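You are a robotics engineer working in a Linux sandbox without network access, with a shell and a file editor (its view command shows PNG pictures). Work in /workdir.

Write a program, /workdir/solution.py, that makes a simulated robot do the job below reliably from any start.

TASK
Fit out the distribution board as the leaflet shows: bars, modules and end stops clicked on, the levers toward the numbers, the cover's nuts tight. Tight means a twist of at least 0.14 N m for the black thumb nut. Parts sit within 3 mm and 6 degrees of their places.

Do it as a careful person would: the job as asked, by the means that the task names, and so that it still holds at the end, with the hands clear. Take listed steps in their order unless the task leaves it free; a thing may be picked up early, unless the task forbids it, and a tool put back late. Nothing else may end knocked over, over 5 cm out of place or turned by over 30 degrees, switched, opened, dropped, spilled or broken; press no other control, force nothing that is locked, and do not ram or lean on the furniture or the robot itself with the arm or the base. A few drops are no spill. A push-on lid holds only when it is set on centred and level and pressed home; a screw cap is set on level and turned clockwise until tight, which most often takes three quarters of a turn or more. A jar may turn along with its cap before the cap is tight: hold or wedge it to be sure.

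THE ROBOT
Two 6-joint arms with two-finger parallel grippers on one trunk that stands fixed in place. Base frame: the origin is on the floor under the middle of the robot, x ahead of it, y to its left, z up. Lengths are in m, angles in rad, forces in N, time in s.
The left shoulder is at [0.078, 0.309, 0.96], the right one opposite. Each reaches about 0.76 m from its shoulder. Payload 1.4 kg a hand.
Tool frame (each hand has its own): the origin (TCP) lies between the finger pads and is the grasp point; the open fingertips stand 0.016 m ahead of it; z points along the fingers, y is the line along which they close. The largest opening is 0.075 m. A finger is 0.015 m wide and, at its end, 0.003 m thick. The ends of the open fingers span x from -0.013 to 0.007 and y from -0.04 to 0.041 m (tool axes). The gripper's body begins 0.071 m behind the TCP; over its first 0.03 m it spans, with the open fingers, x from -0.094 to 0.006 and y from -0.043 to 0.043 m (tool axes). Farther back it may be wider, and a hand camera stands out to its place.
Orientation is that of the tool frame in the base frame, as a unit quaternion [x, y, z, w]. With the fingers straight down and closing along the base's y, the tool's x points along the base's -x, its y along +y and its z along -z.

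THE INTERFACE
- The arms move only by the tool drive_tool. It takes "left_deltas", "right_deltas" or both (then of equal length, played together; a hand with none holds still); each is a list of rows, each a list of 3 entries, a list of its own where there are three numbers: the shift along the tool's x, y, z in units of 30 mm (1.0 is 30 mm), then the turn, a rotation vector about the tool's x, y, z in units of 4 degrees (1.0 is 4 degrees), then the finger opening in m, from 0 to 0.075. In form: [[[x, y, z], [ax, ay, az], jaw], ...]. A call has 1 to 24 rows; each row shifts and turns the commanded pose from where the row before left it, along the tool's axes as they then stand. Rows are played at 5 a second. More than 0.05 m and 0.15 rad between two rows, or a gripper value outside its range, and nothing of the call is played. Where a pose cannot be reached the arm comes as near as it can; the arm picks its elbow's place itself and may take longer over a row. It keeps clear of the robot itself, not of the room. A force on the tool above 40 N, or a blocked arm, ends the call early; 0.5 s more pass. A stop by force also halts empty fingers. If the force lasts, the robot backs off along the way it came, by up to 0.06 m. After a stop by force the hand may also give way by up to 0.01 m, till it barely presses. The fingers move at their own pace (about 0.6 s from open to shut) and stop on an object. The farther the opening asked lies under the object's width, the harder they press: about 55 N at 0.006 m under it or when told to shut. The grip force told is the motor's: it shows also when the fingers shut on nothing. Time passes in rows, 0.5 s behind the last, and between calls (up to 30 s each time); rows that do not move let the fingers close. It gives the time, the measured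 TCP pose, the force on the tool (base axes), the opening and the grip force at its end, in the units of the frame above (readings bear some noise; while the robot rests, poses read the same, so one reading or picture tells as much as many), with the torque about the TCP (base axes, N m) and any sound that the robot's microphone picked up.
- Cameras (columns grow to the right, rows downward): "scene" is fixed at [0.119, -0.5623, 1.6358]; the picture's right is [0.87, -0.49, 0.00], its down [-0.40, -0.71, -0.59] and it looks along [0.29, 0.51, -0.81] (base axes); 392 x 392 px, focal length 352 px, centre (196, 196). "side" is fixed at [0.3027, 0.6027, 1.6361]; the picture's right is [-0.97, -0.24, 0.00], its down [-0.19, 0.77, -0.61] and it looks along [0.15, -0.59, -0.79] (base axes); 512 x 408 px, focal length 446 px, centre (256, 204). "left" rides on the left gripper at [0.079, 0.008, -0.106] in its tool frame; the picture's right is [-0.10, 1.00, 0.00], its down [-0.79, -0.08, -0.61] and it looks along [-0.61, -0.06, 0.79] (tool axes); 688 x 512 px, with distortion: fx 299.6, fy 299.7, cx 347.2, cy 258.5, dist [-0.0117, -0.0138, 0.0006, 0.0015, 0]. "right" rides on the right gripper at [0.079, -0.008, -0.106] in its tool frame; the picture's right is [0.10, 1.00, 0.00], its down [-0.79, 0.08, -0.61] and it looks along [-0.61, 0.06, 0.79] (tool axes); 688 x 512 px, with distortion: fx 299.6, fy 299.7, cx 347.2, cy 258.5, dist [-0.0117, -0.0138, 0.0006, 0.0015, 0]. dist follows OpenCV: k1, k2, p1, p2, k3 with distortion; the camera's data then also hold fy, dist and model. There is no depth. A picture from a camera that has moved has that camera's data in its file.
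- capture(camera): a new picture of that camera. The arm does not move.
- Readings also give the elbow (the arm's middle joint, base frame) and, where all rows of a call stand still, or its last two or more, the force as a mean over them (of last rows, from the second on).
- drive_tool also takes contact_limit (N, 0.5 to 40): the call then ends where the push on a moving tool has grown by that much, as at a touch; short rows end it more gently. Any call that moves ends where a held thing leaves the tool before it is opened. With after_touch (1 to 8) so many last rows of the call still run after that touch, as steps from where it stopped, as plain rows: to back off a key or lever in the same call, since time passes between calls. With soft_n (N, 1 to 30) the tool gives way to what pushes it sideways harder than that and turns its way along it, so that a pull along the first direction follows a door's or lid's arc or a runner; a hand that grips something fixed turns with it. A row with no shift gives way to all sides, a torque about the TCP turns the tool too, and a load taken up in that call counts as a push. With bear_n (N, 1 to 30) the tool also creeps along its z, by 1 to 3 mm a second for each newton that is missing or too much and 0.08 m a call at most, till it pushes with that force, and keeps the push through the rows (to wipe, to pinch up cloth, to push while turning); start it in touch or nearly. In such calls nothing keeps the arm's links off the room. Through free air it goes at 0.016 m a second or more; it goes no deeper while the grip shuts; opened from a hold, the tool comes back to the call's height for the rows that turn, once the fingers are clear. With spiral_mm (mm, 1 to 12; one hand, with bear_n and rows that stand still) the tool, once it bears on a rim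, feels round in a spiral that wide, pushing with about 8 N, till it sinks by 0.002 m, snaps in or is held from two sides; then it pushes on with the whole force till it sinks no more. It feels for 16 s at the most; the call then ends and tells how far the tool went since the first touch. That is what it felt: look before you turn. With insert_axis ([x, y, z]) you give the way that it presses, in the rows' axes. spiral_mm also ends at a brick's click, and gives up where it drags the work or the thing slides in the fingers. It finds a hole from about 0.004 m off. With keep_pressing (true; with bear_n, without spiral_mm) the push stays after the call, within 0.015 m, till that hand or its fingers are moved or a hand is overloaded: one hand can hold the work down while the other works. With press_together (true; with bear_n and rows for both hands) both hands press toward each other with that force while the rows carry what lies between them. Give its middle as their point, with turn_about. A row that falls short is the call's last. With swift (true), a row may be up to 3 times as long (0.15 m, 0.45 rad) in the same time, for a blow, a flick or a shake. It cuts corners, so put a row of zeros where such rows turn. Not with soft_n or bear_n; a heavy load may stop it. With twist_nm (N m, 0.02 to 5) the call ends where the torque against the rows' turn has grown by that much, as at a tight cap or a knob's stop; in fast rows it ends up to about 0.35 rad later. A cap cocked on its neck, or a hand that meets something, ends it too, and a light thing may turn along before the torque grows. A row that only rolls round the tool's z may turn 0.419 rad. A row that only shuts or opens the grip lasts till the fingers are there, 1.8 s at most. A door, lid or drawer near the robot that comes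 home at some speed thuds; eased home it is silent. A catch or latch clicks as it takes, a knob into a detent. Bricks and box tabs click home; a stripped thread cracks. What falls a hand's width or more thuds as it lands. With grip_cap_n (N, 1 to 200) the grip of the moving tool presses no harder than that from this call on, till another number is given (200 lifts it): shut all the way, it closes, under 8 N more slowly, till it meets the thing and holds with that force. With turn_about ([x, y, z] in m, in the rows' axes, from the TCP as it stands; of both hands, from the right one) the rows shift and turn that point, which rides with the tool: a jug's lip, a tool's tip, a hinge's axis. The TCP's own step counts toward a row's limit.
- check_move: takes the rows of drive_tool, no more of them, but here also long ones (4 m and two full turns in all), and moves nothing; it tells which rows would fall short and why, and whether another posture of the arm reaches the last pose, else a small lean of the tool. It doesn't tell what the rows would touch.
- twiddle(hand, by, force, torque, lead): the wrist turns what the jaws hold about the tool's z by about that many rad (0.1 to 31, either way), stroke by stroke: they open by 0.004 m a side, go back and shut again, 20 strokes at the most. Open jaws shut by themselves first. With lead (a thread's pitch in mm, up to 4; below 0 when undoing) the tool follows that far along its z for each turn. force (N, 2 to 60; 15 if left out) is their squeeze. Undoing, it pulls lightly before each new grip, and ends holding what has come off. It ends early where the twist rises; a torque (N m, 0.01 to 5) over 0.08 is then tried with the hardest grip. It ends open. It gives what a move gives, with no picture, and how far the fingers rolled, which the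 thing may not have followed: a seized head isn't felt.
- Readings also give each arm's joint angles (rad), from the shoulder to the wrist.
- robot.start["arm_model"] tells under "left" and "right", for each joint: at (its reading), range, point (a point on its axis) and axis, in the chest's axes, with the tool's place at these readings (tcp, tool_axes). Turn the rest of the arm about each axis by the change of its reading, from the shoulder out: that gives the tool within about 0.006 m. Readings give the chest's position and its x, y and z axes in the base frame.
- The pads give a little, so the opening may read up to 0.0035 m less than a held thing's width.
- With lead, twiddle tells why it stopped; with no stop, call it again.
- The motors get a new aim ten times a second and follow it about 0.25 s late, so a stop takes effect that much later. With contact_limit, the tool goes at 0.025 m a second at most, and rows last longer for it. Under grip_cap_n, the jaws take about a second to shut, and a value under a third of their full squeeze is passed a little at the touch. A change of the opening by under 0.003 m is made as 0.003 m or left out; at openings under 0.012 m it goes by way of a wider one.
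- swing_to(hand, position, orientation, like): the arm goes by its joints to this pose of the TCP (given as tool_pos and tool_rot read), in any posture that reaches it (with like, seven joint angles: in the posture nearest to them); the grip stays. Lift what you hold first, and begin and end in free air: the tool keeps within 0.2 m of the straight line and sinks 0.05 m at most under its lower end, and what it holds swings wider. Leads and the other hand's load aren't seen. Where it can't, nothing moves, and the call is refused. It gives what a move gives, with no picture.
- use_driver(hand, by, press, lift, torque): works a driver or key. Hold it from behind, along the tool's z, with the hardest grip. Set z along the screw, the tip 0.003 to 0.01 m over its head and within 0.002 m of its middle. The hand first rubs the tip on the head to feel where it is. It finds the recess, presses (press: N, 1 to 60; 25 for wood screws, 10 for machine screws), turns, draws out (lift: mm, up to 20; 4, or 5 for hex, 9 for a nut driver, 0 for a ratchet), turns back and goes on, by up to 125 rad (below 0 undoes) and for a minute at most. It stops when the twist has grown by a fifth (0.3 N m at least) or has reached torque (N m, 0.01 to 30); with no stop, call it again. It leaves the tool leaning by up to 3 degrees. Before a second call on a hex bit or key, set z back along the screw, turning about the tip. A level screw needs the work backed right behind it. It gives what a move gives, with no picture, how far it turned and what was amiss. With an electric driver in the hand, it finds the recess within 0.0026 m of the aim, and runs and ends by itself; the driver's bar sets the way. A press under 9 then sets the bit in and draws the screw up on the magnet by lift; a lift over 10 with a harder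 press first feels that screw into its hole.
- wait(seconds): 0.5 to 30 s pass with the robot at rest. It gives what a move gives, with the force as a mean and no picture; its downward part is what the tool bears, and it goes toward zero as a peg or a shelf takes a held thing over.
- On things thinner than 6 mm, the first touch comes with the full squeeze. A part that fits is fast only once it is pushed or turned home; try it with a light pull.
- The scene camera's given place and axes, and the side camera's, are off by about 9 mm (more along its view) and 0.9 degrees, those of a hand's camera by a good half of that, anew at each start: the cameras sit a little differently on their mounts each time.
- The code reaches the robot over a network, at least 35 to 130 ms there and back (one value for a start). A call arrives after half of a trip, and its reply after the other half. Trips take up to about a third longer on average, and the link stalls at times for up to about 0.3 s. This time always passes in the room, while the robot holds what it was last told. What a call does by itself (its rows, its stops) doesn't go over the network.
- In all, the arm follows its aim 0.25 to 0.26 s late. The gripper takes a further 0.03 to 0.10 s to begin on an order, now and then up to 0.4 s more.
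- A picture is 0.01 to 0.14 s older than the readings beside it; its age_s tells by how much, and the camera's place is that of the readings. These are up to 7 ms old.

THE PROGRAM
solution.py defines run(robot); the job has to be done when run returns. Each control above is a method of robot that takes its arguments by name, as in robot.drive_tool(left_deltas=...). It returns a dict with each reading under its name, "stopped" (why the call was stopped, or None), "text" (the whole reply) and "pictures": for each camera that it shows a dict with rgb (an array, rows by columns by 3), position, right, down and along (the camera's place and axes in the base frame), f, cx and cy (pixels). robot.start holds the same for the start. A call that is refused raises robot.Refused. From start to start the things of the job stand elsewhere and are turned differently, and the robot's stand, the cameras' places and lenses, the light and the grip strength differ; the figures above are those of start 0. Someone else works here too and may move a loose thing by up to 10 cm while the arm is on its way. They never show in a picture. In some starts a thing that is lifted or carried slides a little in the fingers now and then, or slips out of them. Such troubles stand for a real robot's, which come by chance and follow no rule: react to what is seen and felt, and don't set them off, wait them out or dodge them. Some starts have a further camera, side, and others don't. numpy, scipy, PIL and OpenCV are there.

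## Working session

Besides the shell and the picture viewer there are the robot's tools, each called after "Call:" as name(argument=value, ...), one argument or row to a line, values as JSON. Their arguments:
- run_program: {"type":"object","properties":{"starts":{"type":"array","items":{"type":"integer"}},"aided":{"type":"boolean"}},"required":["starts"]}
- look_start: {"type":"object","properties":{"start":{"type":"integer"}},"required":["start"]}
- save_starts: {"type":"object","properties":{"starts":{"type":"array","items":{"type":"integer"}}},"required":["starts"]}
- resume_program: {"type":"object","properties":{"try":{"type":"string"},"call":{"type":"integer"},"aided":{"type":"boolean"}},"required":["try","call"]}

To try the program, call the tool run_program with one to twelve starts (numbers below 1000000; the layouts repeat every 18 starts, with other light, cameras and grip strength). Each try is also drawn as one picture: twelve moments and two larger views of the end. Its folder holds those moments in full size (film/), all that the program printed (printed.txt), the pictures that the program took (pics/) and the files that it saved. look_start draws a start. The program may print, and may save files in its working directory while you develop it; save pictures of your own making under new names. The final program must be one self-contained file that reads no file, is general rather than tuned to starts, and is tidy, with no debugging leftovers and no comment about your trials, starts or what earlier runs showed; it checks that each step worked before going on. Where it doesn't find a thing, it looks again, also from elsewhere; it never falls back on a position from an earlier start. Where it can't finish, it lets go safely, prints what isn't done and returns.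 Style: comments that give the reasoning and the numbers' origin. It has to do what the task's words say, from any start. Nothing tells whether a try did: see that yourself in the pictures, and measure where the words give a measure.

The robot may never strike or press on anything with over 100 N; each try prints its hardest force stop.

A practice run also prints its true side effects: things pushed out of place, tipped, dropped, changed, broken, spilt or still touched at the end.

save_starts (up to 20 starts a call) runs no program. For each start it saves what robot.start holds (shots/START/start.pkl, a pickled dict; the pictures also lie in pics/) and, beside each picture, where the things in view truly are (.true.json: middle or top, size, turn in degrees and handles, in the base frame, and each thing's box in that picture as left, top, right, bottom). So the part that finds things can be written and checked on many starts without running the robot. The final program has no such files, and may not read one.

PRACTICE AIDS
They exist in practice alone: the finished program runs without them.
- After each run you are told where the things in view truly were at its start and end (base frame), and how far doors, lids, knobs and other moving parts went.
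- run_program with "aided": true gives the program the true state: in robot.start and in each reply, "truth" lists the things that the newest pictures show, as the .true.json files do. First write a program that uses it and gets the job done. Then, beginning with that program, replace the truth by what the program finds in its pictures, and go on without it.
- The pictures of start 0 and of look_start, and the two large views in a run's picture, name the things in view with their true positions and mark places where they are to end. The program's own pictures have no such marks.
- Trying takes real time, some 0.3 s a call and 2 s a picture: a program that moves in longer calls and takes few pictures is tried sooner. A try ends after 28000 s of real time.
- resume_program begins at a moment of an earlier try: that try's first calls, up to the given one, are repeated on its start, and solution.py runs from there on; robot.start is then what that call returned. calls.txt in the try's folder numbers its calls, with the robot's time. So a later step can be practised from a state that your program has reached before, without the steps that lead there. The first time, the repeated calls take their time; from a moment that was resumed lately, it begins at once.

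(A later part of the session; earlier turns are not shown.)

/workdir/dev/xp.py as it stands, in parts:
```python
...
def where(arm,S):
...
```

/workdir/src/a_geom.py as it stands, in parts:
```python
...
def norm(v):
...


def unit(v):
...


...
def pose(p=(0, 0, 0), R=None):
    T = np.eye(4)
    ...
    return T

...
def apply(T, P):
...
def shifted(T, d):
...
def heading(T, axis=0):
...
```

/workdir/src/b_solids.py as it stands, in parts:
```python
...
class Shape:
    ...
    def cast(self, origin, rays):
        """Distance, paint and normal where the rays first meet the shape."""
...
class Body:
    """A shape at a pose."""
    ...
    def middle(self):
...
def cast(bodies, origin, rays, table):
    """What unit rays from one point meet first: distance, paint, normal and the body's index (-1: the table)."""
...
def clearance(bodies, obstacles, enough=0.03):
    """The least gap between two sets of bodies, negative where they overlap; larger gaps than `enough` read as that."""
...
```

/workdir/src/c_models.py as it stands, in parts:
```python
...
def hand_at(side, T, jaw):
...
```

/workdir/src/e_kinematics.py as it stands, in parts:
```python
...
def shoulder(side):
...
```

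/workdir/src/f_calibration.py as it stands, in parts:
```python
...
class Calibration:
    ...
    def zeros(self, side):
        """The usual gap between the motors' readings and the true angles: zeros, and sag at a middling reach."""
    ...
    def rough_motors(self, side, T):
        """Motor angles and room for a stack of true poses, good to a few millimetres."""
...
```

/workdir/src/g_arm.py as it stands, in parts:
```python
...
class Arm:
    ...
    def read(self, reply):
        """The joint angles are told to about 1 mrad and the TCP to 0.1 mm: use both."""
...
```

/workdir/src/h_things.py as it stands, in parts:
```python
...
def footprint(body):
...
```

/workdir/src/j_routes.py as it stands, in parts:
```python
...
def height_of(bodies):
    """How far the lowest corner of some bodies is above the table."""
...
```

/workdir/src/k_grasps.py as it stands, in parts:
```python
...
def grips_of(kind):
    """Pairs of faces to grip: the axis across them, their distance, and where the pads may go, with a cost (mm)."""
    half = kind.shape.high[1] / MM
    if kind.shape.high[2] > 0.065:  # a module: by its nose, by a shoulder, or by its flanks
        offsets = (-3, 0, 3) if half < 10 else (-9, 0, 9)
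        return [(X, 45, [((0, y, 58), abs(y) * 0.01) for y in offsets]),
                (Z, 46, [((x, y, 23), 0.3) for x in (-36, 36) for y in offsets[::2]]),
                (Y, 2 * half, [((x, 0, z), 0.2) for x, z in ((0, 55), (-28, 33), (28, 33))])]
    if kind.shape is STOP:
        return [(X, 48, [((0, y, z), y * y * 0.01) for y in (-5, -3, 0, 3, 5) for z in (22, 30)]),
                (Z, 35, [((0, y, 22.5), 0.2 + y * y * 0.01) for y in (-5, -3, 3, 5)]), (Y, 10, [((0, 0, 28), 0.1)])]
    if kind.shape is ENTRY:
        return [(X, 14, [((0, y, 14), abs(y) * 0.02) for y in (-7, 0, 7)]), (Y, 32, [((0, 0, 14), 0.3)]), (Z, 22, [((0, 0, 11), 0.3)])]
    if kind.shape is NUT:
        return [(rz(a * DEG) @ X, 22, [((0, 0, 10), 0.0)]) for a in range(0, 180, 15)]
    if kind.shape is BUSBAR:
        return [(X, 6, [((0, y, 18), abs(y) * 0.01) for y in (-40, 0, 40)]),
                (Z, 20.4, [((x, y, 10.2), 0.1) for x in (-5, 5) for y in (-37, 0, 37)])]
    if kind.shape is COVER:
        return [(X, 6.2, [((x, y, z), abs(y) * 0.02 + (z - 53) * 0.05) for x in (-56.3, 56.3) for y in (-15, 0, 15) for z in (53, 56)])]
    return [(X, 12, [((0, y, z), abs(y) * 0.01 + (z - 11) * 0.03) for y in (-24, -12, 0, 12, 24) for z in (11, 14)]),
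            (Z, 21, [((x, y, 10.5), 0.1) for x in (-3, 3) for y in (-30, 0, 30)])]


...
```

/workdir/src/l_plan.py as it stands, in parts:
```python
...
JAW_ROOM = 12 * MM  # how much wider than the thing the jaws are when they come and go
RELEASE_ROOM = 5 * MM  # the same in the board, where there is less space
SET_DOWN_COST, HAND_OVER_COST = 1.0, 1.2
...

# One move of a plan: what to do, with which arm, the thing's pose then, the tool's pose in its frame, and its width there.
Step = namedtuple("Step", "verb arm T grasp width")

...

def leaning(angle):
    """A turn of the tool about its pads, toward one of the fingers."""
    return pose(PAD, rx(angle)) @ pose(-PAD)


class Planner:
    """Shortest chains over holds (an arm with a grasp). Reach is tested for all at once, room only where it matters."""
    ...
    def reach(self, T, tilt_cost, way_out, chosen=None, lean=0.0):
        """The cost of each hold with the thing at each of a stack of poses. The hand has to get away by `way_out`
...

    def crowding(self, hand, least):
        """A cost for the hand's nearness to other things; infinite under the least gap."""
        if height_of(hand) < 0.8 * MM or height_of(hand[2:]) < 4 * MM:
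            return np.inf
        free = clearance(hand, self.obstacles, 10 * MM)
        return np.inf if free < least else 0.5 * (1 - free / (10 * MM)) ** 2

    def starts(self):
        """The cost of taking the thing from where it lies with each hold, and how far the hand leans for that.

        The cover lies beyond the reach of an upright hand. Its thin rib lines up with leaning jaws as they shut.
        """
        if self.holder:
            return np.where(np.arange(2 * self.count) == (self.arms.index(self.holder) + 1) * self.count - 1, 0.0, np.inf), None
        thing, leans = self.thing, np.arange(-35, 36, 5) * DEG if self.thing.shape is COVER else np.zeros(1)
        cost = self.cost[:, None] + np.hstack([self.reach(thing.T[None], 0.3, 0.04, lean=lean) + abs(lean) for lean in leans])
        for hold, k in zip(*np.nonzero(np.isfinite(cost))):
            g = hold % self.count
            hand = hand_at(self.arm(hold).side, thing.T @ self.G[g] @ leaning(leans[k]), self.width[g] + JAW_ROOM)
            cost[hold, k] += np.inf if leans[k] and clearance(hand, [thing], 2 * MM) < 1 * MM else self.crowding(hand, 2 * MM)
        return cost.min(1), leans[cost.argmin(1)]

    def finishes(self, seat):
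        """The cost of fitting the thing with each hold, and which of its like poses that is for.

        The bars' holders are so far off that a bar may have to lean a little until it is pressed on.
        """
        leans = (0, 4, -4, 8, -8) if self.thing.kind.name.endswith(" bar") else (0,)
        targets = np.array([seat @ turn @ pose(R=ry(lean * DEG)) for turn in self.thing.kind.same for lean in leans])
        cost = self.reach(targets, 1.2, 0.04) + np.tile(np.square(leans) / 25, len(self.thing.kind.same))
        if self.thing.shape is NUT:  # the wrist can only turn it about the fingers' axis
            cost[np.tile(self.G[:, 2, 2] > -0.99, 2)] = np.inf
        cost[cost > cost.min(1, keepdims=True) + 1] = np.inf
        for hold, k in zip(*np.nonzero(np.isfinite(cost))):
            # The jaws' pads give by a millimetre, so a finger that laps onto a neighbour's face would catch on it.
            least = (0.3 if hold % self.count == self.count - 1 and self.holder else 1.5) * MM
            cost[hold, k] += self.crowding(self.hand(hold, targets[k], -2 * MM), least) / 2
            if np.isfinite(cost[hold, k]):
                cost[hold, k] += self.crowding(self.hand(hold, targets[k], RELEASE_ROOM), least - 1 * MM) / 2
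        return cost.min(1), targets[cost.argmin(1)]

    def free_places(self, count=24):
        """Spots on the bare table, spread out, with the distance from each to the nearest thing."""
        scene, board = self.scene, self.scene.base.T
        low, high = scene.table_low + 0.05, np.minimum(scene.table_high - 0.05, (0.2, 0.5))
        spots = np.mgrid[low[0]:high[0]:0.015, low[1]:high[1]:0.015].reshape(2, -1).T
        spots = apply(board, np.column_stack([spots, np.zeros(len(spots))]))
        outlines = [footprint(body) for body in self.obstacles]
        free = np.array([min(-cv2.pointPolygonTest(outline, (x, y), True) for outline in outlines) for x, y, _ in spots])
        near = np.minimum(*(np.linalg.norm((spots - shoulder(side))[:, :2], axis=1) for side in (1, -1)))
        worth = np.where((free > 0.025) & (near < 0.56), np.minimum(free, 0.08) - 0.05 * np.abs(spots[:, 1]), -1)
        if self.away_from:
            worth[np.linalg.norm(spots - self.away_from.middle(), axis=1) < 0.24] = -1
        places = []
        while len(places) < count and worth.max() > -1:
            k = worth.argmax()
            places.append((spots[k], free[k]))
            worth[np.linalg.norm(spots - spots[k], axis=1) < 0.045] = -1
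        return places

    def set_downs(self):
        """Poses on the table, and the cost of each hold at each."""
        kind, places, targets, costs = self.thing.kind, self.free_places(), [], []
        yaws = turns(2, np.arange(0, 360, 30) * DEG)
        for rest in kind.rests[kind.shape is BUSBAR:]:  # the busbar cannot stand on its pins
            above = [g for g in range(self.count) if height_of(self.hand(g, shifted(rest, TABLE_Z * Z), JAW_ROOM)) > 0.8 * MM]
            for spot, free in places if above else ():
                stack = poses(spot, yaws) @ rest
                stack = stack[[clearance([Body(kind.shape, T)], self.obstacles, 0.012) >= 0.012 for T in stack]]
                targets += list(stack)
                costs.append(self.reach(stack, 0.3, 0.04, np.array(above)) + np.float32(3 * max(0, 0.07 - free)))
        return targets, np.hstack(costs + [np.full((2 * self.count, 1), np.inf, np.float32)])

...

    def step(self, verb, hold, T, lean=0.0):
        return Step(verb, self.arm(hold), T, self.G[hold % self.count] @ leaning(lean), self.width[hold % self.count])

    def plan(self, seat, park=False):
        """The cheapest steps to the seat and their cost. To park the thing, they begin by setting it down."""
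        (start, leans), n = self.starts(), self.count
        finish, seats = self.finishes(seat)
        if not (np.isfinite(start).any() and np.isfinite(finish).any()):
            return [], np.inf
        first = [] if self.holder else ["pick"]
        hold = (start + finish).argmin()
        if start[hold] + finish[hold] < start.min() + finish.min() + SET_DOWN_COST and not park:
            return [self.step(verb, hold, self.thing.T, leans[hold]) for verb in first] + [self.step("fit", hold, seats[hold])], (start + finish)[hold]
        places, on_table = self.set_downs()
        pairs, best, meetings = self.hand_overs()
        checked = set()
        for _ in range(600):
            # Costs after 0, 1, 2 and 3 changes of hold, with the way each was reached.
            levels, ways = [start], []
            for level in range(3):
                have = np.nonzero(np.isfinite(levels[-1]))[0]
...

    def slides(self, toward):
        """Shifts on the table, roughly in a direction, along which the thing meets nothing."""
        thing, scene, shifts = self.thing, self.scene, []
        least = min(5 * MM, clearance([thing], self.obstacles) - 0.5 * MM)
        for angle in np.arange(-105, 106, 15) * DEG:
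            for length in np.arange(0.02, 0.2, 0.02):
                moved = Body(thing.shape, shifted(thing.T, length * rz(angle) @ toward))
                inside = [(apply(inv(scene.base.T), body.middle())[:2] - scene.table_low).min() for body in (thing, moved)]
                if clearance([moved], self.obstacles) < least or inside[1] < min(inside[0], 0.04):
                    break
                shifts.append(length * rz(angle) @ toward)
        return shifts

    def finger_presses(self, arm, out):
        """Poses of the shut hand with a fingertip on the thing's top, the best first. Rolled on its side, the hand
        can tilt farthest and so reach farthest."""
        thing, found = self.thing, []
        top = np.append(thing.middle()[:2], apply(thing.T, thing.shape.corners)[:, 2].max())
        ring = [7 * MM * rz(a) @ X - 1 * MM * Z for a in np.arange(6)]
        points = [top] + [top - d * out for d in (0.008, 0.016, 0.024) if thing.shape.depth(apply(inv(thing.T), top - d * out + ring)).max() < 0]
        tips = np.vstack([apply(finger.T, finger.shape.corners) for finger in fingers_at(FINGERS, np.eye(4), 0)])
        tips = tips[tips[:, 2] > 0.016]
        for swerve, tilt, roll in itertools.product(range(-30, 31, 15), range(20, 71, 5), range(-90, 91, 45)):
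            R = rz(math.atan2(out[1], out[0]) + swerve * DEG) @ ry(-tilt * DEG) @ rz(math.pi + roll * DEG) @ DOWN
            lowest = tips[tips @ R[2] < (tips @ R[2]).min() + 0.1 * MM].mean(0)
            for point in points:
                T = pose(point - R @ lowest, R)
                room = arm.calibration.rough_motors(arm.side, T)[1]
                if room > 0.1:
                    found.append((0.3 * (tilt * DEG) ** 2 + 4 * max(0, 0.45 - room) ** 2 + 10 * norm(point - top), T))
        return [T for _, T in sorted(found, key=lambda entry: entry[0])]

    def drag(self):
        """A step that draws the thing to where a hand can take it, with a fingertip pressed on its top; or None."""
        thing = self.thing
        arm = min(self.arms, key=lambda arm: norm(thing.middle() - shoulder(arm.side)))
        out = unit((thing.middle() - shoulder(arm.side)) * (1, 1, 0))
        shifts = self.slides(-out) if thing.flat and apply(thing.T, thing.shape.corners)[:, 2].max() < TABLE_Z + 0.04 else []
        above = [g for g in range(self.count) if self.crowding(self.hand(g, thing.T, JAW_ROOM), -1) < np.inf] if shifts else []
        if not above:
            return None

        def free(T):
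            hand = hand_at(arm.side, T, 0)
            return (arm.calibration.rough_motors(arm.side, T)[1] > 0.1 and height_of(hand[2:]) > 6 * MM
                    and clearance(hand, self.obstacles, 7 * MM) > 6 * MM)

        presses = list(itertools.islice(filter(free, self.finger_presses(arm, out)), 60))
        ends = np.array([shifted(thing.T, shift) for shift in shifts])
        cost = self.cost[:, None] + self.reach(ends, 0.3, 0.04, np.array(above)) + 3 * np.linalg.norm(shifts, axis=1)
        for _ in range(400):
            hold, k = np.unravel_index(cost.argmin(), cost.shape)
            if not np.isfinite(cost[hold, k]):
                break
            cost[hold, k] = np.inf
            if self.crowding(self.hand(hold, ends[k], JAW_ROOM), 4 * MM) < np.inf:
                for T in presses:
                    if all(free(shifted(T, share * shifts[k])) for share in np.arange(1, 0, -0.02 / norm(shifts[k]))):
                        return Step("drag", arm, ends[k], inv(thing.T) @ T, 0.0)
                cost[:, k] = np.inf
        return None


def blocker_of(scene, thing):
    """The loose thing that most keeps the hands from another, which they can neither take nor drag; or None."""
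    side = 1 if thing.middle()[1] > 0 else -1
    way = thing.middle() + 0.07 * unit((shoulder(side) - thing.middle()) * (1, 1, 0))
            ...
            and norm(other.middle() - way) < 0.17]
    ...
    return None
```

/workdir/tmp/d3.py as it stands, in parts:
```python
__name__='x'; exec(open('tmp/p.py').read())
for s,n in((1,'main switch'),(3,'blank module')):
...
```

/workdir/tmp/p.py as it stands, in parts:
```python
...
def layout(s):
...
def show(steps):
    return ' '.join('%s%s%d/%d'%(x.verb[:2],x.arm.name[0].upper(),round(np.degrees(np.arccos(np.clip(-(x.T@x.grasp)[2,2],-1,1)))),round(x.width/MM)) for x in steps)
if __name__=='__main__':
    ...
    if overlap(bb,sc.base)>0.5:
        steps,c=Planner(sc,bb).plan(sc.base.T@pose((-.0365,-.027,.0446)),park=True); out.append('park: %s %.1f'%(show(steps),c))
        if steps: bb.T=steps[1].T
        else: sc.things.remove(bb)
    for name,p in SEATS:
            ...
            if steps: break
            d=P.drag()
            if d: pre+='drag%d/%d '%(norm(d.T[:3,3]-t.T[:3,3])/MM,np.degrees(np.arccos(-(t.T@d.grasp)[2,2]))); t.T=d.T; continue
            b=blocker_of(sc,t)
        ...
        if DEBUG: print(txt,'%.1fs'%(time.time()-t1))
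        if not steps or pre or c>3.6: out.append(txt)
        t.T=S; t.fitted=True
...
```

```bash
cd /workdir && python - <<'EOF'
p='src/k_grasps.py'; s=open(p).read()
s=s.replace("""        return [(X, 6, [((0, y, 18), abs(y) * 0.01) for y in (-40, 0, 40)]),
                (Z, 20.4, [((x, y, 10.2), 0.1) for x in (-5, 5) for y in (-37, 0, 37)])]""",
"""        return [(X, 6, [((0, y, 18), abs(y) * 0.01) for y in (-40, 0, 40)]),
                (Y, 17.6, [((x, y, z), 0.4 + abs(y) * 0.01) for x in (-5, 5) for y in (-40, 0, 40) for z in (19.5, 21.5)]),
                (Z, 20.4, [((x, y, 10.2), 0.4) for x in (-5, 5) for y in (-37, 0, 37)])]""")
open(p,'w').write(s)
p='src/l_plan.py'; s=open(p).read()
s=s.replace("""RELEASE_ROOM = 5 * MM  # the same in the board, where there is less space""","""TIGHT_ROOM = 5 * MM  # the same in the board and wherever else there is little space""").replace("RELEASE_ROOM","TIGHT_ROOM")
s=s.replace('''# One move of a plan: what to do, with which arm, the thing's pose then, the tool's pose in its frame, and its width there.
Step = namedtuple("Step", "verb arm T grasp width")''','''# One move of a plan: what to do with which arm, the thing's pose then, the tool's pose in the thing's frame,
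# the thing's width between the jaws, and how much wider these are when open.
Step = namedtuple("Step", "verb arm T grasp width room")''')
a=s.index("    def crowding"); b=s.index("    def finishes")
s=s[:a]+'''    def crowding(self, hand, least):
        """A cost for the hand's nearness to other things; infinite under the least gap."""
        if not over_table(hand):
            return np.inf
        free = clearance(hand, self.obstacles, 10 * MM)
        return np.inf if free < least else 0.5 * (1 - free / (10 * MM)) ** 2

    def starts(self):
        """The cost of taking the thing from where it lies with each hold, and the manner: the lean and the jaws' room.

        The cover lies beyond the reach of an upright hand. Its thin rib lines up with leaning jaws as they shut.
        """
        if self.holder:
            return np.where(np.arange(2 * self.count) == (self.arms.index(self.holder) + 1) * self.count - 1, 0.0, np.inf), None
        thing, leans = self.thing, np.arange(-35, 36, 5) * DEG if self.thing.shape is COVER else np.zeros(1)
        cost = self.cost[:, None] + np.hstack([self.reach(thing.T[None], 0.3, 0.04, lean=lean) + abs(lean) for lean in leans])
        room = np.full(cost.shape, JAW_ROOM)
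        for hold, k in zip(*np.nonzero(np.isfinite(cost))):
            g, side = hold % self.count, self.arm(hold).side
            tool = thing.T @ self.G[g] @ leaning(leans[k])
            hand = hand_at(side, tool, self.width[g] + JAW_ROOM)
            extra = np.inf if leans[k] and clearance(hand, [thing], 2 * MM) < 1 * MM else self.crowding(hand, 2 * MM)
            if extra == np.inf and not leans[k]:
                # The arm is soft, so a fingertip that meets the floor a millimetre early does no harm.
                tool = shifted(tool, (not thing.flat) * 1 * MM * Z)
                extra, room[hold, k] = 0.5 + self.crowding(hand_at(side, tool, self.width[g] + TIGHT_ROOM), 0.8 * MM), TIGHT_ROOM
            cost[hold, k] += extra
        return cost.min(1), [(leans[k], room[hold, k]) for hold, k in enumerate(cost.argmin(1))]

'''+s[b:]
s=s.replace('''def leaning(angle):''','''def over_table(hand):
    """Whether the fingertips and the gripper's body stay above the table."""
    return height_of(hand) > 0.8 * MM and height_of(hand[2:]) > 4 * MM


def leaning(angle):''')
s=s.replace('''if height_of(self.hand(g, shifted(rest, TABLE_Z * Z), JAW_ROOM)) > 0.8 * MM]''','''if over_table(self.hand(g, shifted(rest, TABLE_Z * Z), JAW_ROOM))]''')
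s=s.replace('''    def step(self, verb, hold, T, lean=0.0):
        return Step(verb, self.arm(hold), T, self.G[hold % self.count] @ leaning(lean), self.width[hold % self.count])''','''    def step(self, verb, hold, T, lean=0.0, room=JAW_ROOM):
        return Step(verb, self.arm(hold), T, self.G[hold % self.count] @ leaning(lean), self.width[hold % self.count], room)''')
s=s.replace("(start, leans), n =","(start, manners), n =").replace("self.thing.T, leans[hold])","self.thing.T, *manners[hold])")
s=s.replace('''        if self.thing.shape is NUT:  # the wrist can only turn it about the fingers' axis
            cost[np.tile(self.G[:, 2, 2] > -0.99, 2)] = np.inf
''','''        if self.thing.shape is NUT:  # there has to be room to turn it
            cost += np.max([self.reach(targets @ pose(R=rz(angle * DEG)), 1.2, 0.01) for angle in (-30, 30)], 0)
''')
a=s.index("    def slides"); b=s.index("    def finger_presses")
s=s[:a]+'''    def slides(self):
        """Level shifts along which the thing meets nothing and stays on the table."""
        thing, scene, shifts = self.thing, self.scene, []
        lifted = Body(thing.shape, shifted(thing.T, (not thing.flat) * 2 * MM * Z))
        least = min(5 * MM, clearance([lifted], self.obstacles) - 0.5 * MM)
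        for angle in np.arange(0, 360, 15) * DEG + heading(scene.base.T):
            for length in (0.01, *np.arange(0.02, 0.22, 0.02)):
                moved = Body(thing.shape, shifted(lifted.T, length * rz(angle) @ X))
                inside = [(apply(inv(scene.base.T), body.middle())[:2] - scene.table_low).min() for body in (thing, moved)]
                if clearance([moved], self.obstacles) < least or inside[1] < min(inside[0], 0.04):
                    break
                shifts.append(length * rz(angle) @ X)
        return shifts

'''+s[b:]
s=s.replace("""        top = np.append(thing.middle()[:2], apply(thing.T, thing.shape.corners)[:, 2].max())
""","""        top = thing.middle() + Z * (1 - cast([thing], thing.middle() + Z, -Z[None], TABLE)[0][0])
""").replace("range(20, 71, 5)","range(0, 71, 5)")
a=s.index("    def drag(self)"); b=s.index("def blocker_of")
s=s[:a]+'''    def drag(self):
        """A step that draws the thing, with a fingertip pressed on its top, to where a hand can take it, or failing
        that a good way nearer; or None."""
        thing = self.thing
        arm = min(self.arms, key=lambda arm: norm(thing.middle() - shoulder(arm.side)))
        out = (thing.middle() - shoulder(arm.side)) * (1, 1, 0)
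        shifts = self.slides() if apply(thing.T, thing.shape.corners)[:, 2].max() < TABLE_Z + 0.04 else []  # else it would tip
        above = [g for g in range(self.count) if over_table(self.hand(g, thing.T, JAW_ROOM))]
        if not (shifts and above):
            return None

        def free(T):
            hand = hand_at(arm.side, T, 0)
            return (arm.calibration.rough_motors(arm.side, T)[1] > 0.1 and height_of(hand[2:]) > 6 * MM
                    and clearance(hand[2:], self.obstacles, 7 * MM) > 6 * MM and clearance(hand[:2], self.obstacles, 4 * MM) > 3 * MM)

        presses = list(itertools.islice(filter(free, self.finger_presses(arm, unit(out))), 40))
        ends = np.array([shifted(thing.T, shift) for shift in shifts])
        picks = self.cost[:, None] + self.reach(ends, 0.3, 0.04, np.array(above))
        options = []
        for shift, end, cost in zip(shifts, ends, picks.T):
            holds = [hold for hold in np.argsort(cost)[:10] if np.isfinite(cost[hold])]
            worth = next((cost[hold] + extra for hold in holds
                          if (extra := self.crowding(self.hand(hold, end, JAW_ROOM), 2 * MM)) < np.inf), np.inf)
            if worth < np.inf or norm(out + shift) < norm(out) - 0.03 and norm(out) > 0.56:
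                options.append((min(worth, 10 * norm(out + shift)) + 3 * norm(shift), shift, end))
        for _, shift, end in sorted(options, key=lambda entry: entry[0]):
            for T in presses:
                if all(free(shifted(T, share * shift)) for share in np.arange(1, 0, -0.02 / norm(shift))):
                    return Step("drag", arm, end, inv(thing.T) @ T, 0.0, 0.0)
        return None


'''+s[b:]
open(p,'w').write(s)
s=open('tmp/p.py').read().replace("if not steps or pre or c>3.6","if not steps or pre or c>3.9 or name=='busbar'").replace("round(x.width/MM)) for","round(x.width/MM))+'!'*bool(x.room<.01) for")
open('tmp/p.py','w').write(s)
EOF
(python tmp/p.py 0 2 4 6 8 10 12 14 16 > tmp/pa.out 2>&1 &) ; timeout 560 python tmp/p.py 1 3 5 7 9 11 13 15 17; sleep 10; cat tmp/pa.out
```

```text
1 35s catry: drag80/44 piL40/32 seL40/32 piR0/14 fiR0/14 1.7 | catry: drag19/0 piR0/14 fiR0/14 0.1 | match: drag199/49 piL0/46 ofL43/46 taR27/45 fiR20/45 3.1 | entop: drag100/39 piR30/35 ofR60/35 taL51/48 seL20/48 piR0/48 fiR0/48 3.4 | bubar: piR0/20! ofR40/20 taL58/6 fiL30/6 4.0
3 47s blbar: piL0/21 seL0/21 piL10/21 ofL43/21 taR55/12 fiR30/12 4.5 | grbar: piR20/21 ofR52/21 taL46/12 seL0/12 piR20/12 fiR20/12 4.1 | match: [move green breaker piL40/45 seL40/45] drag79/54 piL50/46 ofL49/46 taR45/45 fiR30/45 2.6 | leker: drag39/30 piR50/45 fiR40/45 1.3 | blule: drag200/55 piR20/45 seR20/45 piR50/45 fiR40/45 2.5 | entop: piL30/35 seL30/35 piR0/35 ofR68/35 taL62/48 fiL40/48 4.5 | bubar: drag40/0 piR0/20 seR0/20 piL0/20 ofL47/20 taR44/6 fiR10/6 3.6 | thnut: drag10/5 drag10/0 drag10/0 drag10/0 drag10/0 drag10/0  inf FAIL start 97 finish 15 at [0.508 0.208] alone 97
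5 36s catry: drag99/24 piR0/14 fiR0/14 0.1 | match: drag40/40 piL50/45 seL40/45 piL10/45 fiL10/45 1.4 | bubar: piL0/20 ofL46/20 taR48/6 fiR0/6 2.0
7 36s entop: drag40/24 piR30/48 ofR54/48 taL64/10 seL20/10 piR10/48 fiR10/48 3.3 | bubar: piR2/6 fiR0/6 0.5
9 32s park:  inf | blbar: drag59/20 piL0/21 ofL47/21 taR49/12 fiR40/12 2.6 | busbar absent
11 28s entop: drag120/29 piR30/48 ofR68/48 taL48/10 seL30/10 piR10/48 fiR10/48 3.3 | bubar: piR9/18 fiR10/18 0.9
13 32s match: drag80/34 [move green breaker piL10/45 seL10/45] drag120/19 piL0/46 ofL63/46 taR28/36 fiR20/36 2.0 | entop: drag100/35 piR30/48 ofR68/48 taL48/10 seL30/10 piR10/48 fiR10/48 3.4 | bubar: piL0/18 ofL51/18 taR45/6 fiR0/6 2.9
15 30s match: drag99/30 piL40/46 ofL55/46 taR53/36 fiR30/36 2.5 | entop: drag200/40 piR10/48 ofR64/48 taL45/10 seL20/10 piR10/48 fiR10/48 3.4 | bubar: piR10/18 fiR10/18 0.9
17 24s park:  inf | busbar absent
0 33s entop: drag60/34 piL30/48 ofL55/48 taR61/10 seR30/10 piL10/48 fiL10/48 3.7 | entop: drag160/30 piR10/48 ofR54/48 taL48/10 seL30/10 piR10/48 fiR10/48 3.3 | bubar: piL0/20 ofL67/20 taR35/6 fiR20/6 2.5
2 29s park:  inf | leker: drag39/29 piR50/45 seR40/45 piR20/45 fiR20/45 1.6 | entop: drag59/40 piL40/35 ofL69/35 taR54/48 seR0/48 piL10/48 fiL10/48 3.7 | busbar absent
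4 32s entop: piL0/48 seL0/48 piR0/35 ofR68/35 taL62/48 fiL40/48 4.0 | bubar: piR0/20 ofR45/20 taL53/6 fiL20/6 2.6
6 36s park: piL1/20! seL0/20 piL0/20 ofL47/20 taR44/6 fiR10/6 4.1 | leker: drag120/35 piR0/46 ofR73/46 taL69/45 fiL10/45 2.3 | bubar: piL0/20 ofL47/20 taR44/6 fiR10/6 2.1 | thnut: drag60/45 piR40/22 seR40/22 piR10/22 fiR10/22 1.7
8 38s park: piL15/18! seL0/18 piL0/20 ofL47/20 taR44/6 fiR10/6 4.1 | leker: drag60/35 piR40/46 seR40/46 piR30/45 fiR60/45 3.1 | bubar: piL0/20 ofL46/20 taR48/6 fiR0/6 2.0 | thnut: drag60/45 piL40/22 seL40/22 piL10/22 fiL10/22 1.7
10 33s entop: drag100/40 piR30/48 ofR68/48 taL48/10 seL30/10 piR10/48 fiR10/48 3.4 | bubar: piL20/18 fiL20/18 0.9
12 26s catry: drag39/35 piR40/14 seR40/14 piR0/14 fiR0/14 1.4 | entop: piL40/35 seL40/35 piR0/35 ofR73/35 taL78/48 fiL20/48 4.6 | bubar: piR19/18 fiR10/18 0.9
14 27s leker: drag100/24 piR20/46 seR20/46 piR30/45 fiR60/45 2.9 | bubar: piL0/20 ofL55/20 taR36/6 fiR10/6 2.2
16 25s catry: drag19/29 piL50/14 seL50/14 piL0/14 fiL0/14 1.6 | entop: piL40/35 seL40/35 piR0/35 ofR73/35 taL75/48 fiL10/48 4.1 | entop: drag180/35 piR0/48 seR0/48 piL0/35 ofL59/35 taR53/48 fiR10/48 3.4 | bubar: piL18/18 fiL20/18 0.9
```

```bash
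cd /workdir && python - <<'EOF'
p='src/l_plan.py'; s=open(p).read()
a=s.index("    def free_places"); b=s.index("    def set_downs")
s=s[:a]+'''    def free_places(self):
        """Spots on the bare table that suit the left arm, the right arm or both, each with its distance to the nearest thing."""
        scene = self.scene
        low, high = scene.table_low + 0.04, np.minimum(scene.table_high - 0.04, (0.2, 0.5))
        spots = np.mgrid[low[0]:high[0]:0.015, low[1]:high[1]:0.015].reshape(2, -1).T
        spots = apply(scene.base.T, np.column_stack([spots, np.zeros(len(spots))]))
        outlines = [footprint(body) for body in self.obstacles]
        free = np.array([min(-cv2.pointPolygonTest(outline, (x, y), True) for outline in outlines) for x, y, _ in spots])
        left, right = (np.linalg.norm((spots - shoulder(side))[:, :2], axis=1) for side in (1, -1))
        usable, places = (free > 0.025) & (np.minimum(left, right) < 0.56), []
        if self.away_from:
            usable &= np.linalg.norm(spots - self.away_from.middle(), axis=1) > 0.22
        for distance in (np.maximum(left, right), left, right) * 8:
            if usable.any():
                k = np.where(usable, np.minimum(free, 0.07) - 0.4 * np.maximum(0, distance - 0.42), -1).argmax()
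                places.append((spots[k], free[k]))
                usable &= np.linalg.norm(spots - spots[k], axis=1) > 0.04
        return places

'''+s[b:]
s=s.replace('''        The cover lies beyond the reach of an upright hand. Its thin rib lines up with leaning jaws as they shut.
''','''        The cover lies beyond the reach of an upright hand, but its thin rib lines up with leaning jaws as they shut.
        A thing that is propped up does not need jaws that slant just as it does, either.
''')
s=s.replace('''        thing, leans = self.thing, np.arange(-35, 36, 5) * DEG if self.thing.shape is COVER else np.zeros(1)
''','''        thing = self.thing
        most = 35 if thing.shape is COVER else 0 if thing.flat else 10
        leans = np.arange(-most, most + 1, 5) * DEG
''')
s=s.replace("""            extra = np.inf if leans[k] and clearance(hand, [thing], 2 * MM) < 1 * MM else self.crowding(hand, 2 * MM)
            if extra == np.inf and not leans[k]:
""","""            extra = np.inf if leans[k] and clearance(hand, [thing], 2 * MM) < 1 * MM else self.crowding(hand, 2 * MM)
            if extra == np.inf and thing.shape is not COVER:
""")
open(p,'w').write(s)
s=open('tmp/p.py').read()
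s=s.replace("""        steps,c=Planner(sc,bb).plan(sc.base.T@pose((-.0365,-.027,.0446)),park=True); out.append""","""        steps,c=Planner(sc,bb).plan(sc.base.T@pose((-.0365,-.027,.0446)),park=True)
        if not steps and (d:=Planner(sc,bb).drag()): out.append('drag %s'%((d.T-bb.T)[:2,3]/MM)); bb.T=d.T; steps,c=Planner(sc,bb).plan(sc.base.T@pose((-.0365,-.027,.0446)),park=True)
        out.append""").replace("            d=P.drag()\n","            if np.isfinite(P.starts()[0]).any(): break\n            d=P.drag()\n")
open('tmp/p.py','w').write(s)
EOF
(python tmp/p.py 2 17 > tmp/pa.out 2>&1 &) ; timeout 560 python tmp/p.py 3 9; sleep 5; cat tmp/pa.out
```

```text
3 33s blbar: piL0/21 seL0/21 piL10/21 ofL43/21 taR55/12 fiR30/12 4.5 | grbar: piR20/21 ofR52/21 taL46/12 seL0/12 piR20/12 fiR20/12 4.1 | match: [move green breaker piL40/45 seL40/45] drag79/54 piL50/46 ofL49/46 taR45/45 fiR30/45 2.6 | leker: drag39/30 piR50/45 fiR40/45 1.3 | blule: drag200/55 piR20/45 seR20/45 piR50/45 fiR40/45 2.5 | entop: piL30/35 seL30/35 piR0/35 ofR68/35 taL62/48 fiL40/48 4.5 | bubar: drag40/0 piR0/20 seR0/20 piL0/20 ofL47/20 taR44/6 fiR10/6 3.6 | thnut:  inf FAIL start 76 finish 15 at [0.561 0.231] alone 76
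9 30s park: piR0/20! seR0/20 piL0/20 ofL47/20 taR44/6 fiR10/6 4.5 | blbar: drag59/20 piL0/21 ofL47/21 taR49/12 fiR40/12 2.6 | bubar: piL0/20 ofL46/20 taR48/6 fiR0/6 2.1
2 31s park:  inf | leker: drag39/29 piR50/45 seR40/45 piR20/45 fiR20/45 1.6 | entop: drag59/40 piL40/35 ofL69/35 taR54/48 seR0/48 piL10/48 fiL10/48 3.7 | busbar absent
17 24s park:  inf | busbar absent
```

```bash
cd /workdir && cat > tmp/d4.py <<'EOF'
__name__='x'; exec(open('tmp/p.py').read())
for s in (2,17):
    sc=layout(s); t=[t for t in sc.things if t.kind.name=='busbar'][0]; P=Planner(sc,t); res=[]
    print(s,'pen',clearance([t],P.obstacles)/MM,'slides',len(P.slides()))
    for lean in (-10,-5,0,5,10):
        c=P.reach(t.T[None],.3,.04,lean=lean*DEG)[:,0]
        for h in np.nonzero(np.isfinite(c))[0]:
            g=h%P.count; T=shifted(t.T@P.G[g]@leaning(lean*DEG),MM*Z); hand=hand_at(P.arm(h).side,T,P.width[g]+TIGHT_ROOM)
            res.append((round(clearance(hand,P.obstacles)/MM,1),lean,P.arm(h).name,round(P.width[g]/MM),apply(P.G[g],PAD)/MM,round(np.degrees(np.arccos(-T[2,2]))),apply(inv(sc.base.T)@T,(0,0,.0165))/MM))
    for r in sorted(res,key=lambda r:-r[0])[:8]: print('  ',*r)
    arm=min(sc.arms,key=lambda arm: norm(t.middle()-shoulder(arm.side))); out=unit((t.middle()-shoulder(arm.side))*(1,1,0))
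    pr=P.finger_presses(arm,out); print(len(pr),[(round(np.degrees(np.arccos(-T[2,2]))),round(clearance(hand_at(arm.side,T,0),P.obstacles)/MM,1)) for T in pr[:20]])
sc=layout(3); ts=[t for t in sc.things if t.kind.name=='thumb nut']; print([t.middle() for t in ts]); sc.things=ts
for t in ts:
  for y in (STUD_Y,-STUD_Y):
    P=Planner(sc,t); S=sc.base.T@pose(np.array((0,y,68))*MM); f=P.finishes(S)[0]; print(y,np.isfinite(f).sum(),show(P.plan(S)[0]))
EOF
python tmp/d4.py
```

```text
2 pen -0.8158807177096605 slides 17
   1.3 10 left 18 [ -5.  -40.   21.5] 66 [38.969 55.846 11.97 ]
   -1.1 0 left 18 [ -5.  -40.   21.5] 76 [39.429 56.972 13.004]
   -1.1 0 left 18 [-5.   0.  21.5] 76 [39.387 16.972 12.916]
   -1.1 0 left 18 [-5.  40.  21.5] 76 [ 39.344 -23.028  12.829]
   -1.1 0 right 18 [ -5.  -40.   21.5] 76 [39.429 56.972 13.004]
   -1.1 0 right 18 [-5.   0.  21.5] 76 [39.387 16.972 12.916]
   -1.1 0 right 18 [-5.  40.  21.5] 76 [ 39.344 -23.028  12.829]
   -1.2 -10 left 18 [-5.  40.  21.5] 76 [ 39.249 -21.899  12.855]
151 [(10, 1.9), (10, 1.9), (10, 0.5), (10, 3.1), (15, 4.0), (15, 3.3), (15, 2.0), (15, 2.0), (15, 1.0), (15, 1.0), (5, 2.7), (10, 3.1), (15, 3.3), (10, 2.8), (5, 2.9), (20, 4.4), (20, 3.5), (20, 2.0), (20, 2.0), (20, 1.4)]
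17 pen -1.1866566492244601 slides 2
   0.8 5 left 18 [ -5.  -40.   21.5] 59 [30.066 84.883 12.667]
   0.7 10 left 18 [ -5.  -40.   21.5] 59 [30.054 84.317 12.692]
   0.7 10 left 18 [ -5.  -40.   21.5] 69 [30.547 84.338 13.693]
   0.3 -5 left 20 [ -5.  -37.   10.2] 19 [35.375 80.815  7.639]
   0.2 -10 left 20 [ -5.  -37.   10.2] 28 [36.119 79.884  8.038]
   0.2 -5 left 20 [ -5.  -37.   10.2] 29 [35.561 79.794  8.083]
   0.2 10 right 20 [ -5.  -37.   10.2] 41 [35.581 87.163  8.834]
   0.1 -10 left 20 [ -5.  -37.   10.2] 18 [35.935 80.893  7.599]
146 [(10, 3.9), (10, 3.9), (10, 3.6), (10, 4.1), (15, 3.9), (15, 3.6), (15, 4.1), (15, 4.1), (15, 4.1), (15, 5.0), (10, 2.9), (5, 2.5), (15, 3.0), (20, 3.9), (20, 3.4), (20, 4.1), (20, 4.1), (20, 4.1), (20, 4.9), (5, 3.9)]
[array([ 0.414, -0.331,  0.747]), array([0.561, 0.231, 0.747])]
133.0 42 piR30/22 fiR30/22
-133.0 61 piR10/22 fiR10/22
133.0 42 piL30/22 fiL30/22
-133.0 60 piL10/22 seL10/22 piR10/22 fiR10/22
```

```bash
cd /workdir && python - <<'EOF'
p='src/k_grasps.py'; s=open(p).read()
s=s.replace("""                (Z, 20.4, [((x, y, 10.2), 0.4) for x in (-5, 5) for y in (-37, 0, 37)])]""","""                (Z, 20.4, [((x, y, 10.2), 0.4) for x in (-5, 5) for y in (-40, -35, 0, 35, 40)]),
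                (Z, 12.4, [((x, y, 6.2), 0.5) for x in (-5, 5) for y in (-58, -22, -18, 18, 22, 58)])]""")
open(p,'w').write(s)
p='src/l_plan.py'; s=open(p).read()
a=s.index("        room = np.full(cost.shape, JAW_ROOM)"); b=s.index("        return cost.min(1), [(leans")
s=s[:a]+'''        room = np.zeros(cost.shape)
        for hold, k in zip(*np.nonzero(np.isfinite(cost))):
            extra, room[hold, k] = self.access(hold, thing.T, leans[k])
            cost[hold, k] += extra
'''+s[b:]
s=s.replace('''    def starts(self):''','''    def access(self, hold, T, lean=0.0):
        """A cost for getting the open jaws round the thing, and how much room they can have."""
        g, side = hold % self.count, self.arm(hold).side
        tool = T @ self.G[g] @ leaning(lean)
        # The arm is soft, so a fingertip that meets the base's floor a millimetre early does no harm.
        for room, least, rise, extra in ((JAW_ROOM, 2, 0, 0.0), (TIGHT_ROOM, 0.8, not self.thing.flat, 0.5)):
            hand = hand_at(side, shifted(tool, rise * MM * Z), self.width[g] + room)
            if not lean or clearance(hand, [Body(self.thing.shape, T)], 2 * MM) > least * MM / 2:
                cost = self.crowding(hand, least * MM)
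                if cost < np.inf:
                    return cost + extra, room
        return np.inf, 0.0

    def starts(self):''')
s=s.replace("""            worth = next((cost[hold] + extra for hold in holds
                          if (extra := self.crowding(self.hand(hold, end, JAW_ROOM), 2 * MM)) < np.inf), np.inf)
""","""            worth = min((cost[hold] + self.access(hold, end)[0] for hold in holds), default=np.inf)
""").replace("np.argsort(cost)[:10]","np.argsort(cost)[:10 if thing.flat else 60]")
open(p,'w').write(s)
EOF
cat >> tmp/d4.py <<'EOF'
sc=layout(3); ts=[t for t in sc.things if t.kind.name=='thumb nut']
for n,p in SEATS[:-2]:
    t=[t for t in sc.things if t.kind.name==n and not t.fitted][0]; t.T=sc.base.T@pose(np.array(p)*MM); t.fitted=True
P=Planner(sc,ts[1]); S=sc.base.T@pose(np.array((0,STUD_Y,68))*MM); f=P.finishes(S)[0]
for h in np.nonzero(np.isfinite(f))[0]: print(P.arm(h).name,f[h],P.G[h%P.count][:3,2],P.G[h%P.count][:3,0])
EOF
python tmp/d4.py | cut -c1-150 | grep -v "^  " ; python tmp/p.py 2 17
```

```text
2 pen -0.8158807177096605 slides 17
151 [(10, 1.9), (10, 1.9), (10, 0.5), (10, 3.1), (15, 4.0), (15, 3.3), (15, 2.0), (15, 2.0), (15, 1.0), (15, 1.0), (5, 2.7), (10, 3.1), (15, 3.3), (10
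17 pen -1.1866566492244601 slides 2
146 [(10, 3.9), (10, 3.9), (10, 3.6), (10, 4.1), (15, 3.9), (15, 3.6), (15, 4.1), (15, 4.1), (15, 4.1), (15, 5.0), (10, 2.9), (5, 2.5), (15, 3.0), (20
[array([ 0.414, -0.331,  0.747]), array([0.561, 0.231, 0.747])]
133.0 42 piR30/22 fiR30/22
-133.0 61 piR10/22 fiR10/22
133.0 42 piL30/22 fiL30/22
-133.0 60 piL10/22 seL10/22 piR10/22 fiR10/22
left 3.9066809250295016 [ 0.47  -0.814 -0.342] [-0.171  0.296 -0.94 ]
left 2.9885822885635447 [ 0.433 -0.75  -0.5  ] [-0.25   0.433 -0.866]
left 3.891300184863791 [ 0.664 -0.664 -0.342] [-0.242  0.242 -0.94 ]
left 2.9885822885635447 [ 0.612 -0.612 -0.5  ] [-0.354  0.354 -0.866]
left 3.891300184863791 [ 0.814 -0.47  -0.342] [-0.296  0.171 -0.94 ]
left 2.9885822885635447 [ 0.75  -0.433 -0.5  ] [-0.433  0.25  -0.866]
left 3.9089309951506666 [ 0.908 -0.243 -0.342] [-0.33   0.089 -0.94 ]
left 2.9885822885635447 [ 0.837 -0.224 -0.5  ] [-0.483  0.129 -0.866]
left 3.920188379122666 [ 0.94  -0.    -0.342] [-0.342  0.    -0.94 ]
left 2.9885822885635447 [ 0.866 -0.    -0.5  ] [-0.5    0.    -0.866]
right 3.927058648898057 [ 0.94  -0.    -0.342] [-0.342  0.    -0.94 ]
right 2.9885822885635447 [ 0.866 -0.    -0.5  ] [-0.5    0.    -0.866]
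right 2.9936677919582824 [ 0.837  0.224 -0.5  ] [-0.483 -0.129 -0.866]
right 2.9885822885635447 [ 0.75   0.433 -0.5  ] [-0.433 -0.25  -0.866]
right 2.9985385510277025 [ 0.612  0.612 -0.5  ] [-0.354 -0.354 -0.866]
2 29s park:  inf | leker: drag39/29 piR50/45 seR40/45 piR20/45 fiR20/45 1.6 | entop: drag59/40 piL40/35 ofL69/35 taR54/48 seR0/48 piL10/48 fiL10/48 3.7 | busbar absent
17 23s park:  inf | busbar absent
```

```bash
cd /workdir && cat > tmp/d5.py <<'EOF'
__name__='x'; exec(open('tmp/p.py').read())
sc=layout(3); ts=[t for t in sc.things if t.kind.name=='thumb nut']
for n,p in SEATS[:-2]:
    t=[t for t in sc.things if t.kind.name==n and not t.fitted][0]; t.T=sc.base.T@pose(np.array(p)*MM); t.fitted=True
P=Planner(sc,ts[1]); S=sc.base.T@pose(np.array((0,STUD_Y,68))*MM); c=P.reach(S[None],1.2,.04)[:,0]
for h in np.argsort(c)[:6]:
    hand=P.hand(h,S,-2*MM); print(c[h],P.G[h%P.count][:3,2],[(getattr(getattr(o,'kind',0),'name',0),round(clearance(hand,[o])/MM,1)) for o in P.obstacles if clearance(hand,[o])<.005])
for s in (2,17):
    sc=layout(s); t=[t for t in sc.things if t.kind.name=='busbar'][0]; P=Planner(sc,t); c,m=P.starts()
    for h in np.argsort(c)[:5]: print(s,c[h],m[h],P.width[h%P.count],apply(P.G[h%P.count],PAD)/MM,P.G[h%P.count][:3,2])
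    print(sorted(set(np.round(P.width/MM,1))),[ (P.width==w).sum() for w in sorted(set(P.width))])
EOF
python tmp/d5.py
```

```text
0.32898682 [ 0.25   0.433 -0.866] [('cover', 1.4)]
0.32898682 [ 0.483  0.129 -0.866] [('base', 4.9), ('cover', 1.4)]
0.32898682 [ 0.433  0.25  -0.866] [('cover', 1.4)]
0.32898682 [ 0.354  0.354 -0.866] [('base', 4.9), ('cover', 1.4)]
0.32898682 [ 0.5   -0.    -0.866] [('cover', 1.3)]
0.32898682 [ 0.433 -0.25  -0.866] [('cover', 1.1)]
2 inf (np.float64(-0.17453292519943295), np.float64(0.0)) 0.006 [  0. -40.  18.] [ 0.    -0.866  0.5  ]
2 inf (np.float64(-0.17453292519943295), np.float64(0.0)) 0.006 [ 0.  0. 18.] [ 0.    -0.866  0.5  ]
2 inf (np.float64(-0.17453292519943295), np.float64(0.0)) 0.006 [ 0. 40. 18.] [ 0.    -0.866  0.5  ]
2 inf (np.float64(-0.17453292519943295), np.float64(0.0)) 0.006 [ 0. 40. 18.] [ 0.    -0.866  0.5  ]
2 inf (np.float64(-0.17453292519943295), np.float64(0.0)) 0.006 [ 0. 40. 18.] [ 0.    -0.94   0.342]
[np.float64(6.0), np.float64(12.4), np.float64(17.6), np.float64(20.4)] [np.int64(106), np.int64(88), np.int64(96), np.int64(592)]
17 inf (np.float64(-0.17453292519943295), np.float64(0.0)) 0.006 [  0. -40.  18.] [ 0.    -0.866  0.5  ]
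17 inf (np.float64(-0.17453292519943295), np.float64(0.0)) 0.006 [ 0.  0. 18.] [ 0.    -0.866  0.5  ]
17 inf (np.float64(-0.17453292519943295), np.float64(0.0)) 0.006 [ 0. 40. 18.] [ 0.    -0.866  0.5  ]
17 inf (np.float64(-0.17453292519943295), np.float64(0.0)) 0.006 [ 0. 40. 18.] [ 0.    -0.866  0.5  ]
17 inf (np.float64(-0.17453292519943295), np.float64(0.0)) 0.006 [ 0. 40. 18.] [ 0.    -0.94   0.342]
[np.float64(6.0), np.float64(12.4), np.float64(17.6), np.float64(20.4)] [np.int64(106), np.int64(88), np.int64(96), np.int64(592)]
```

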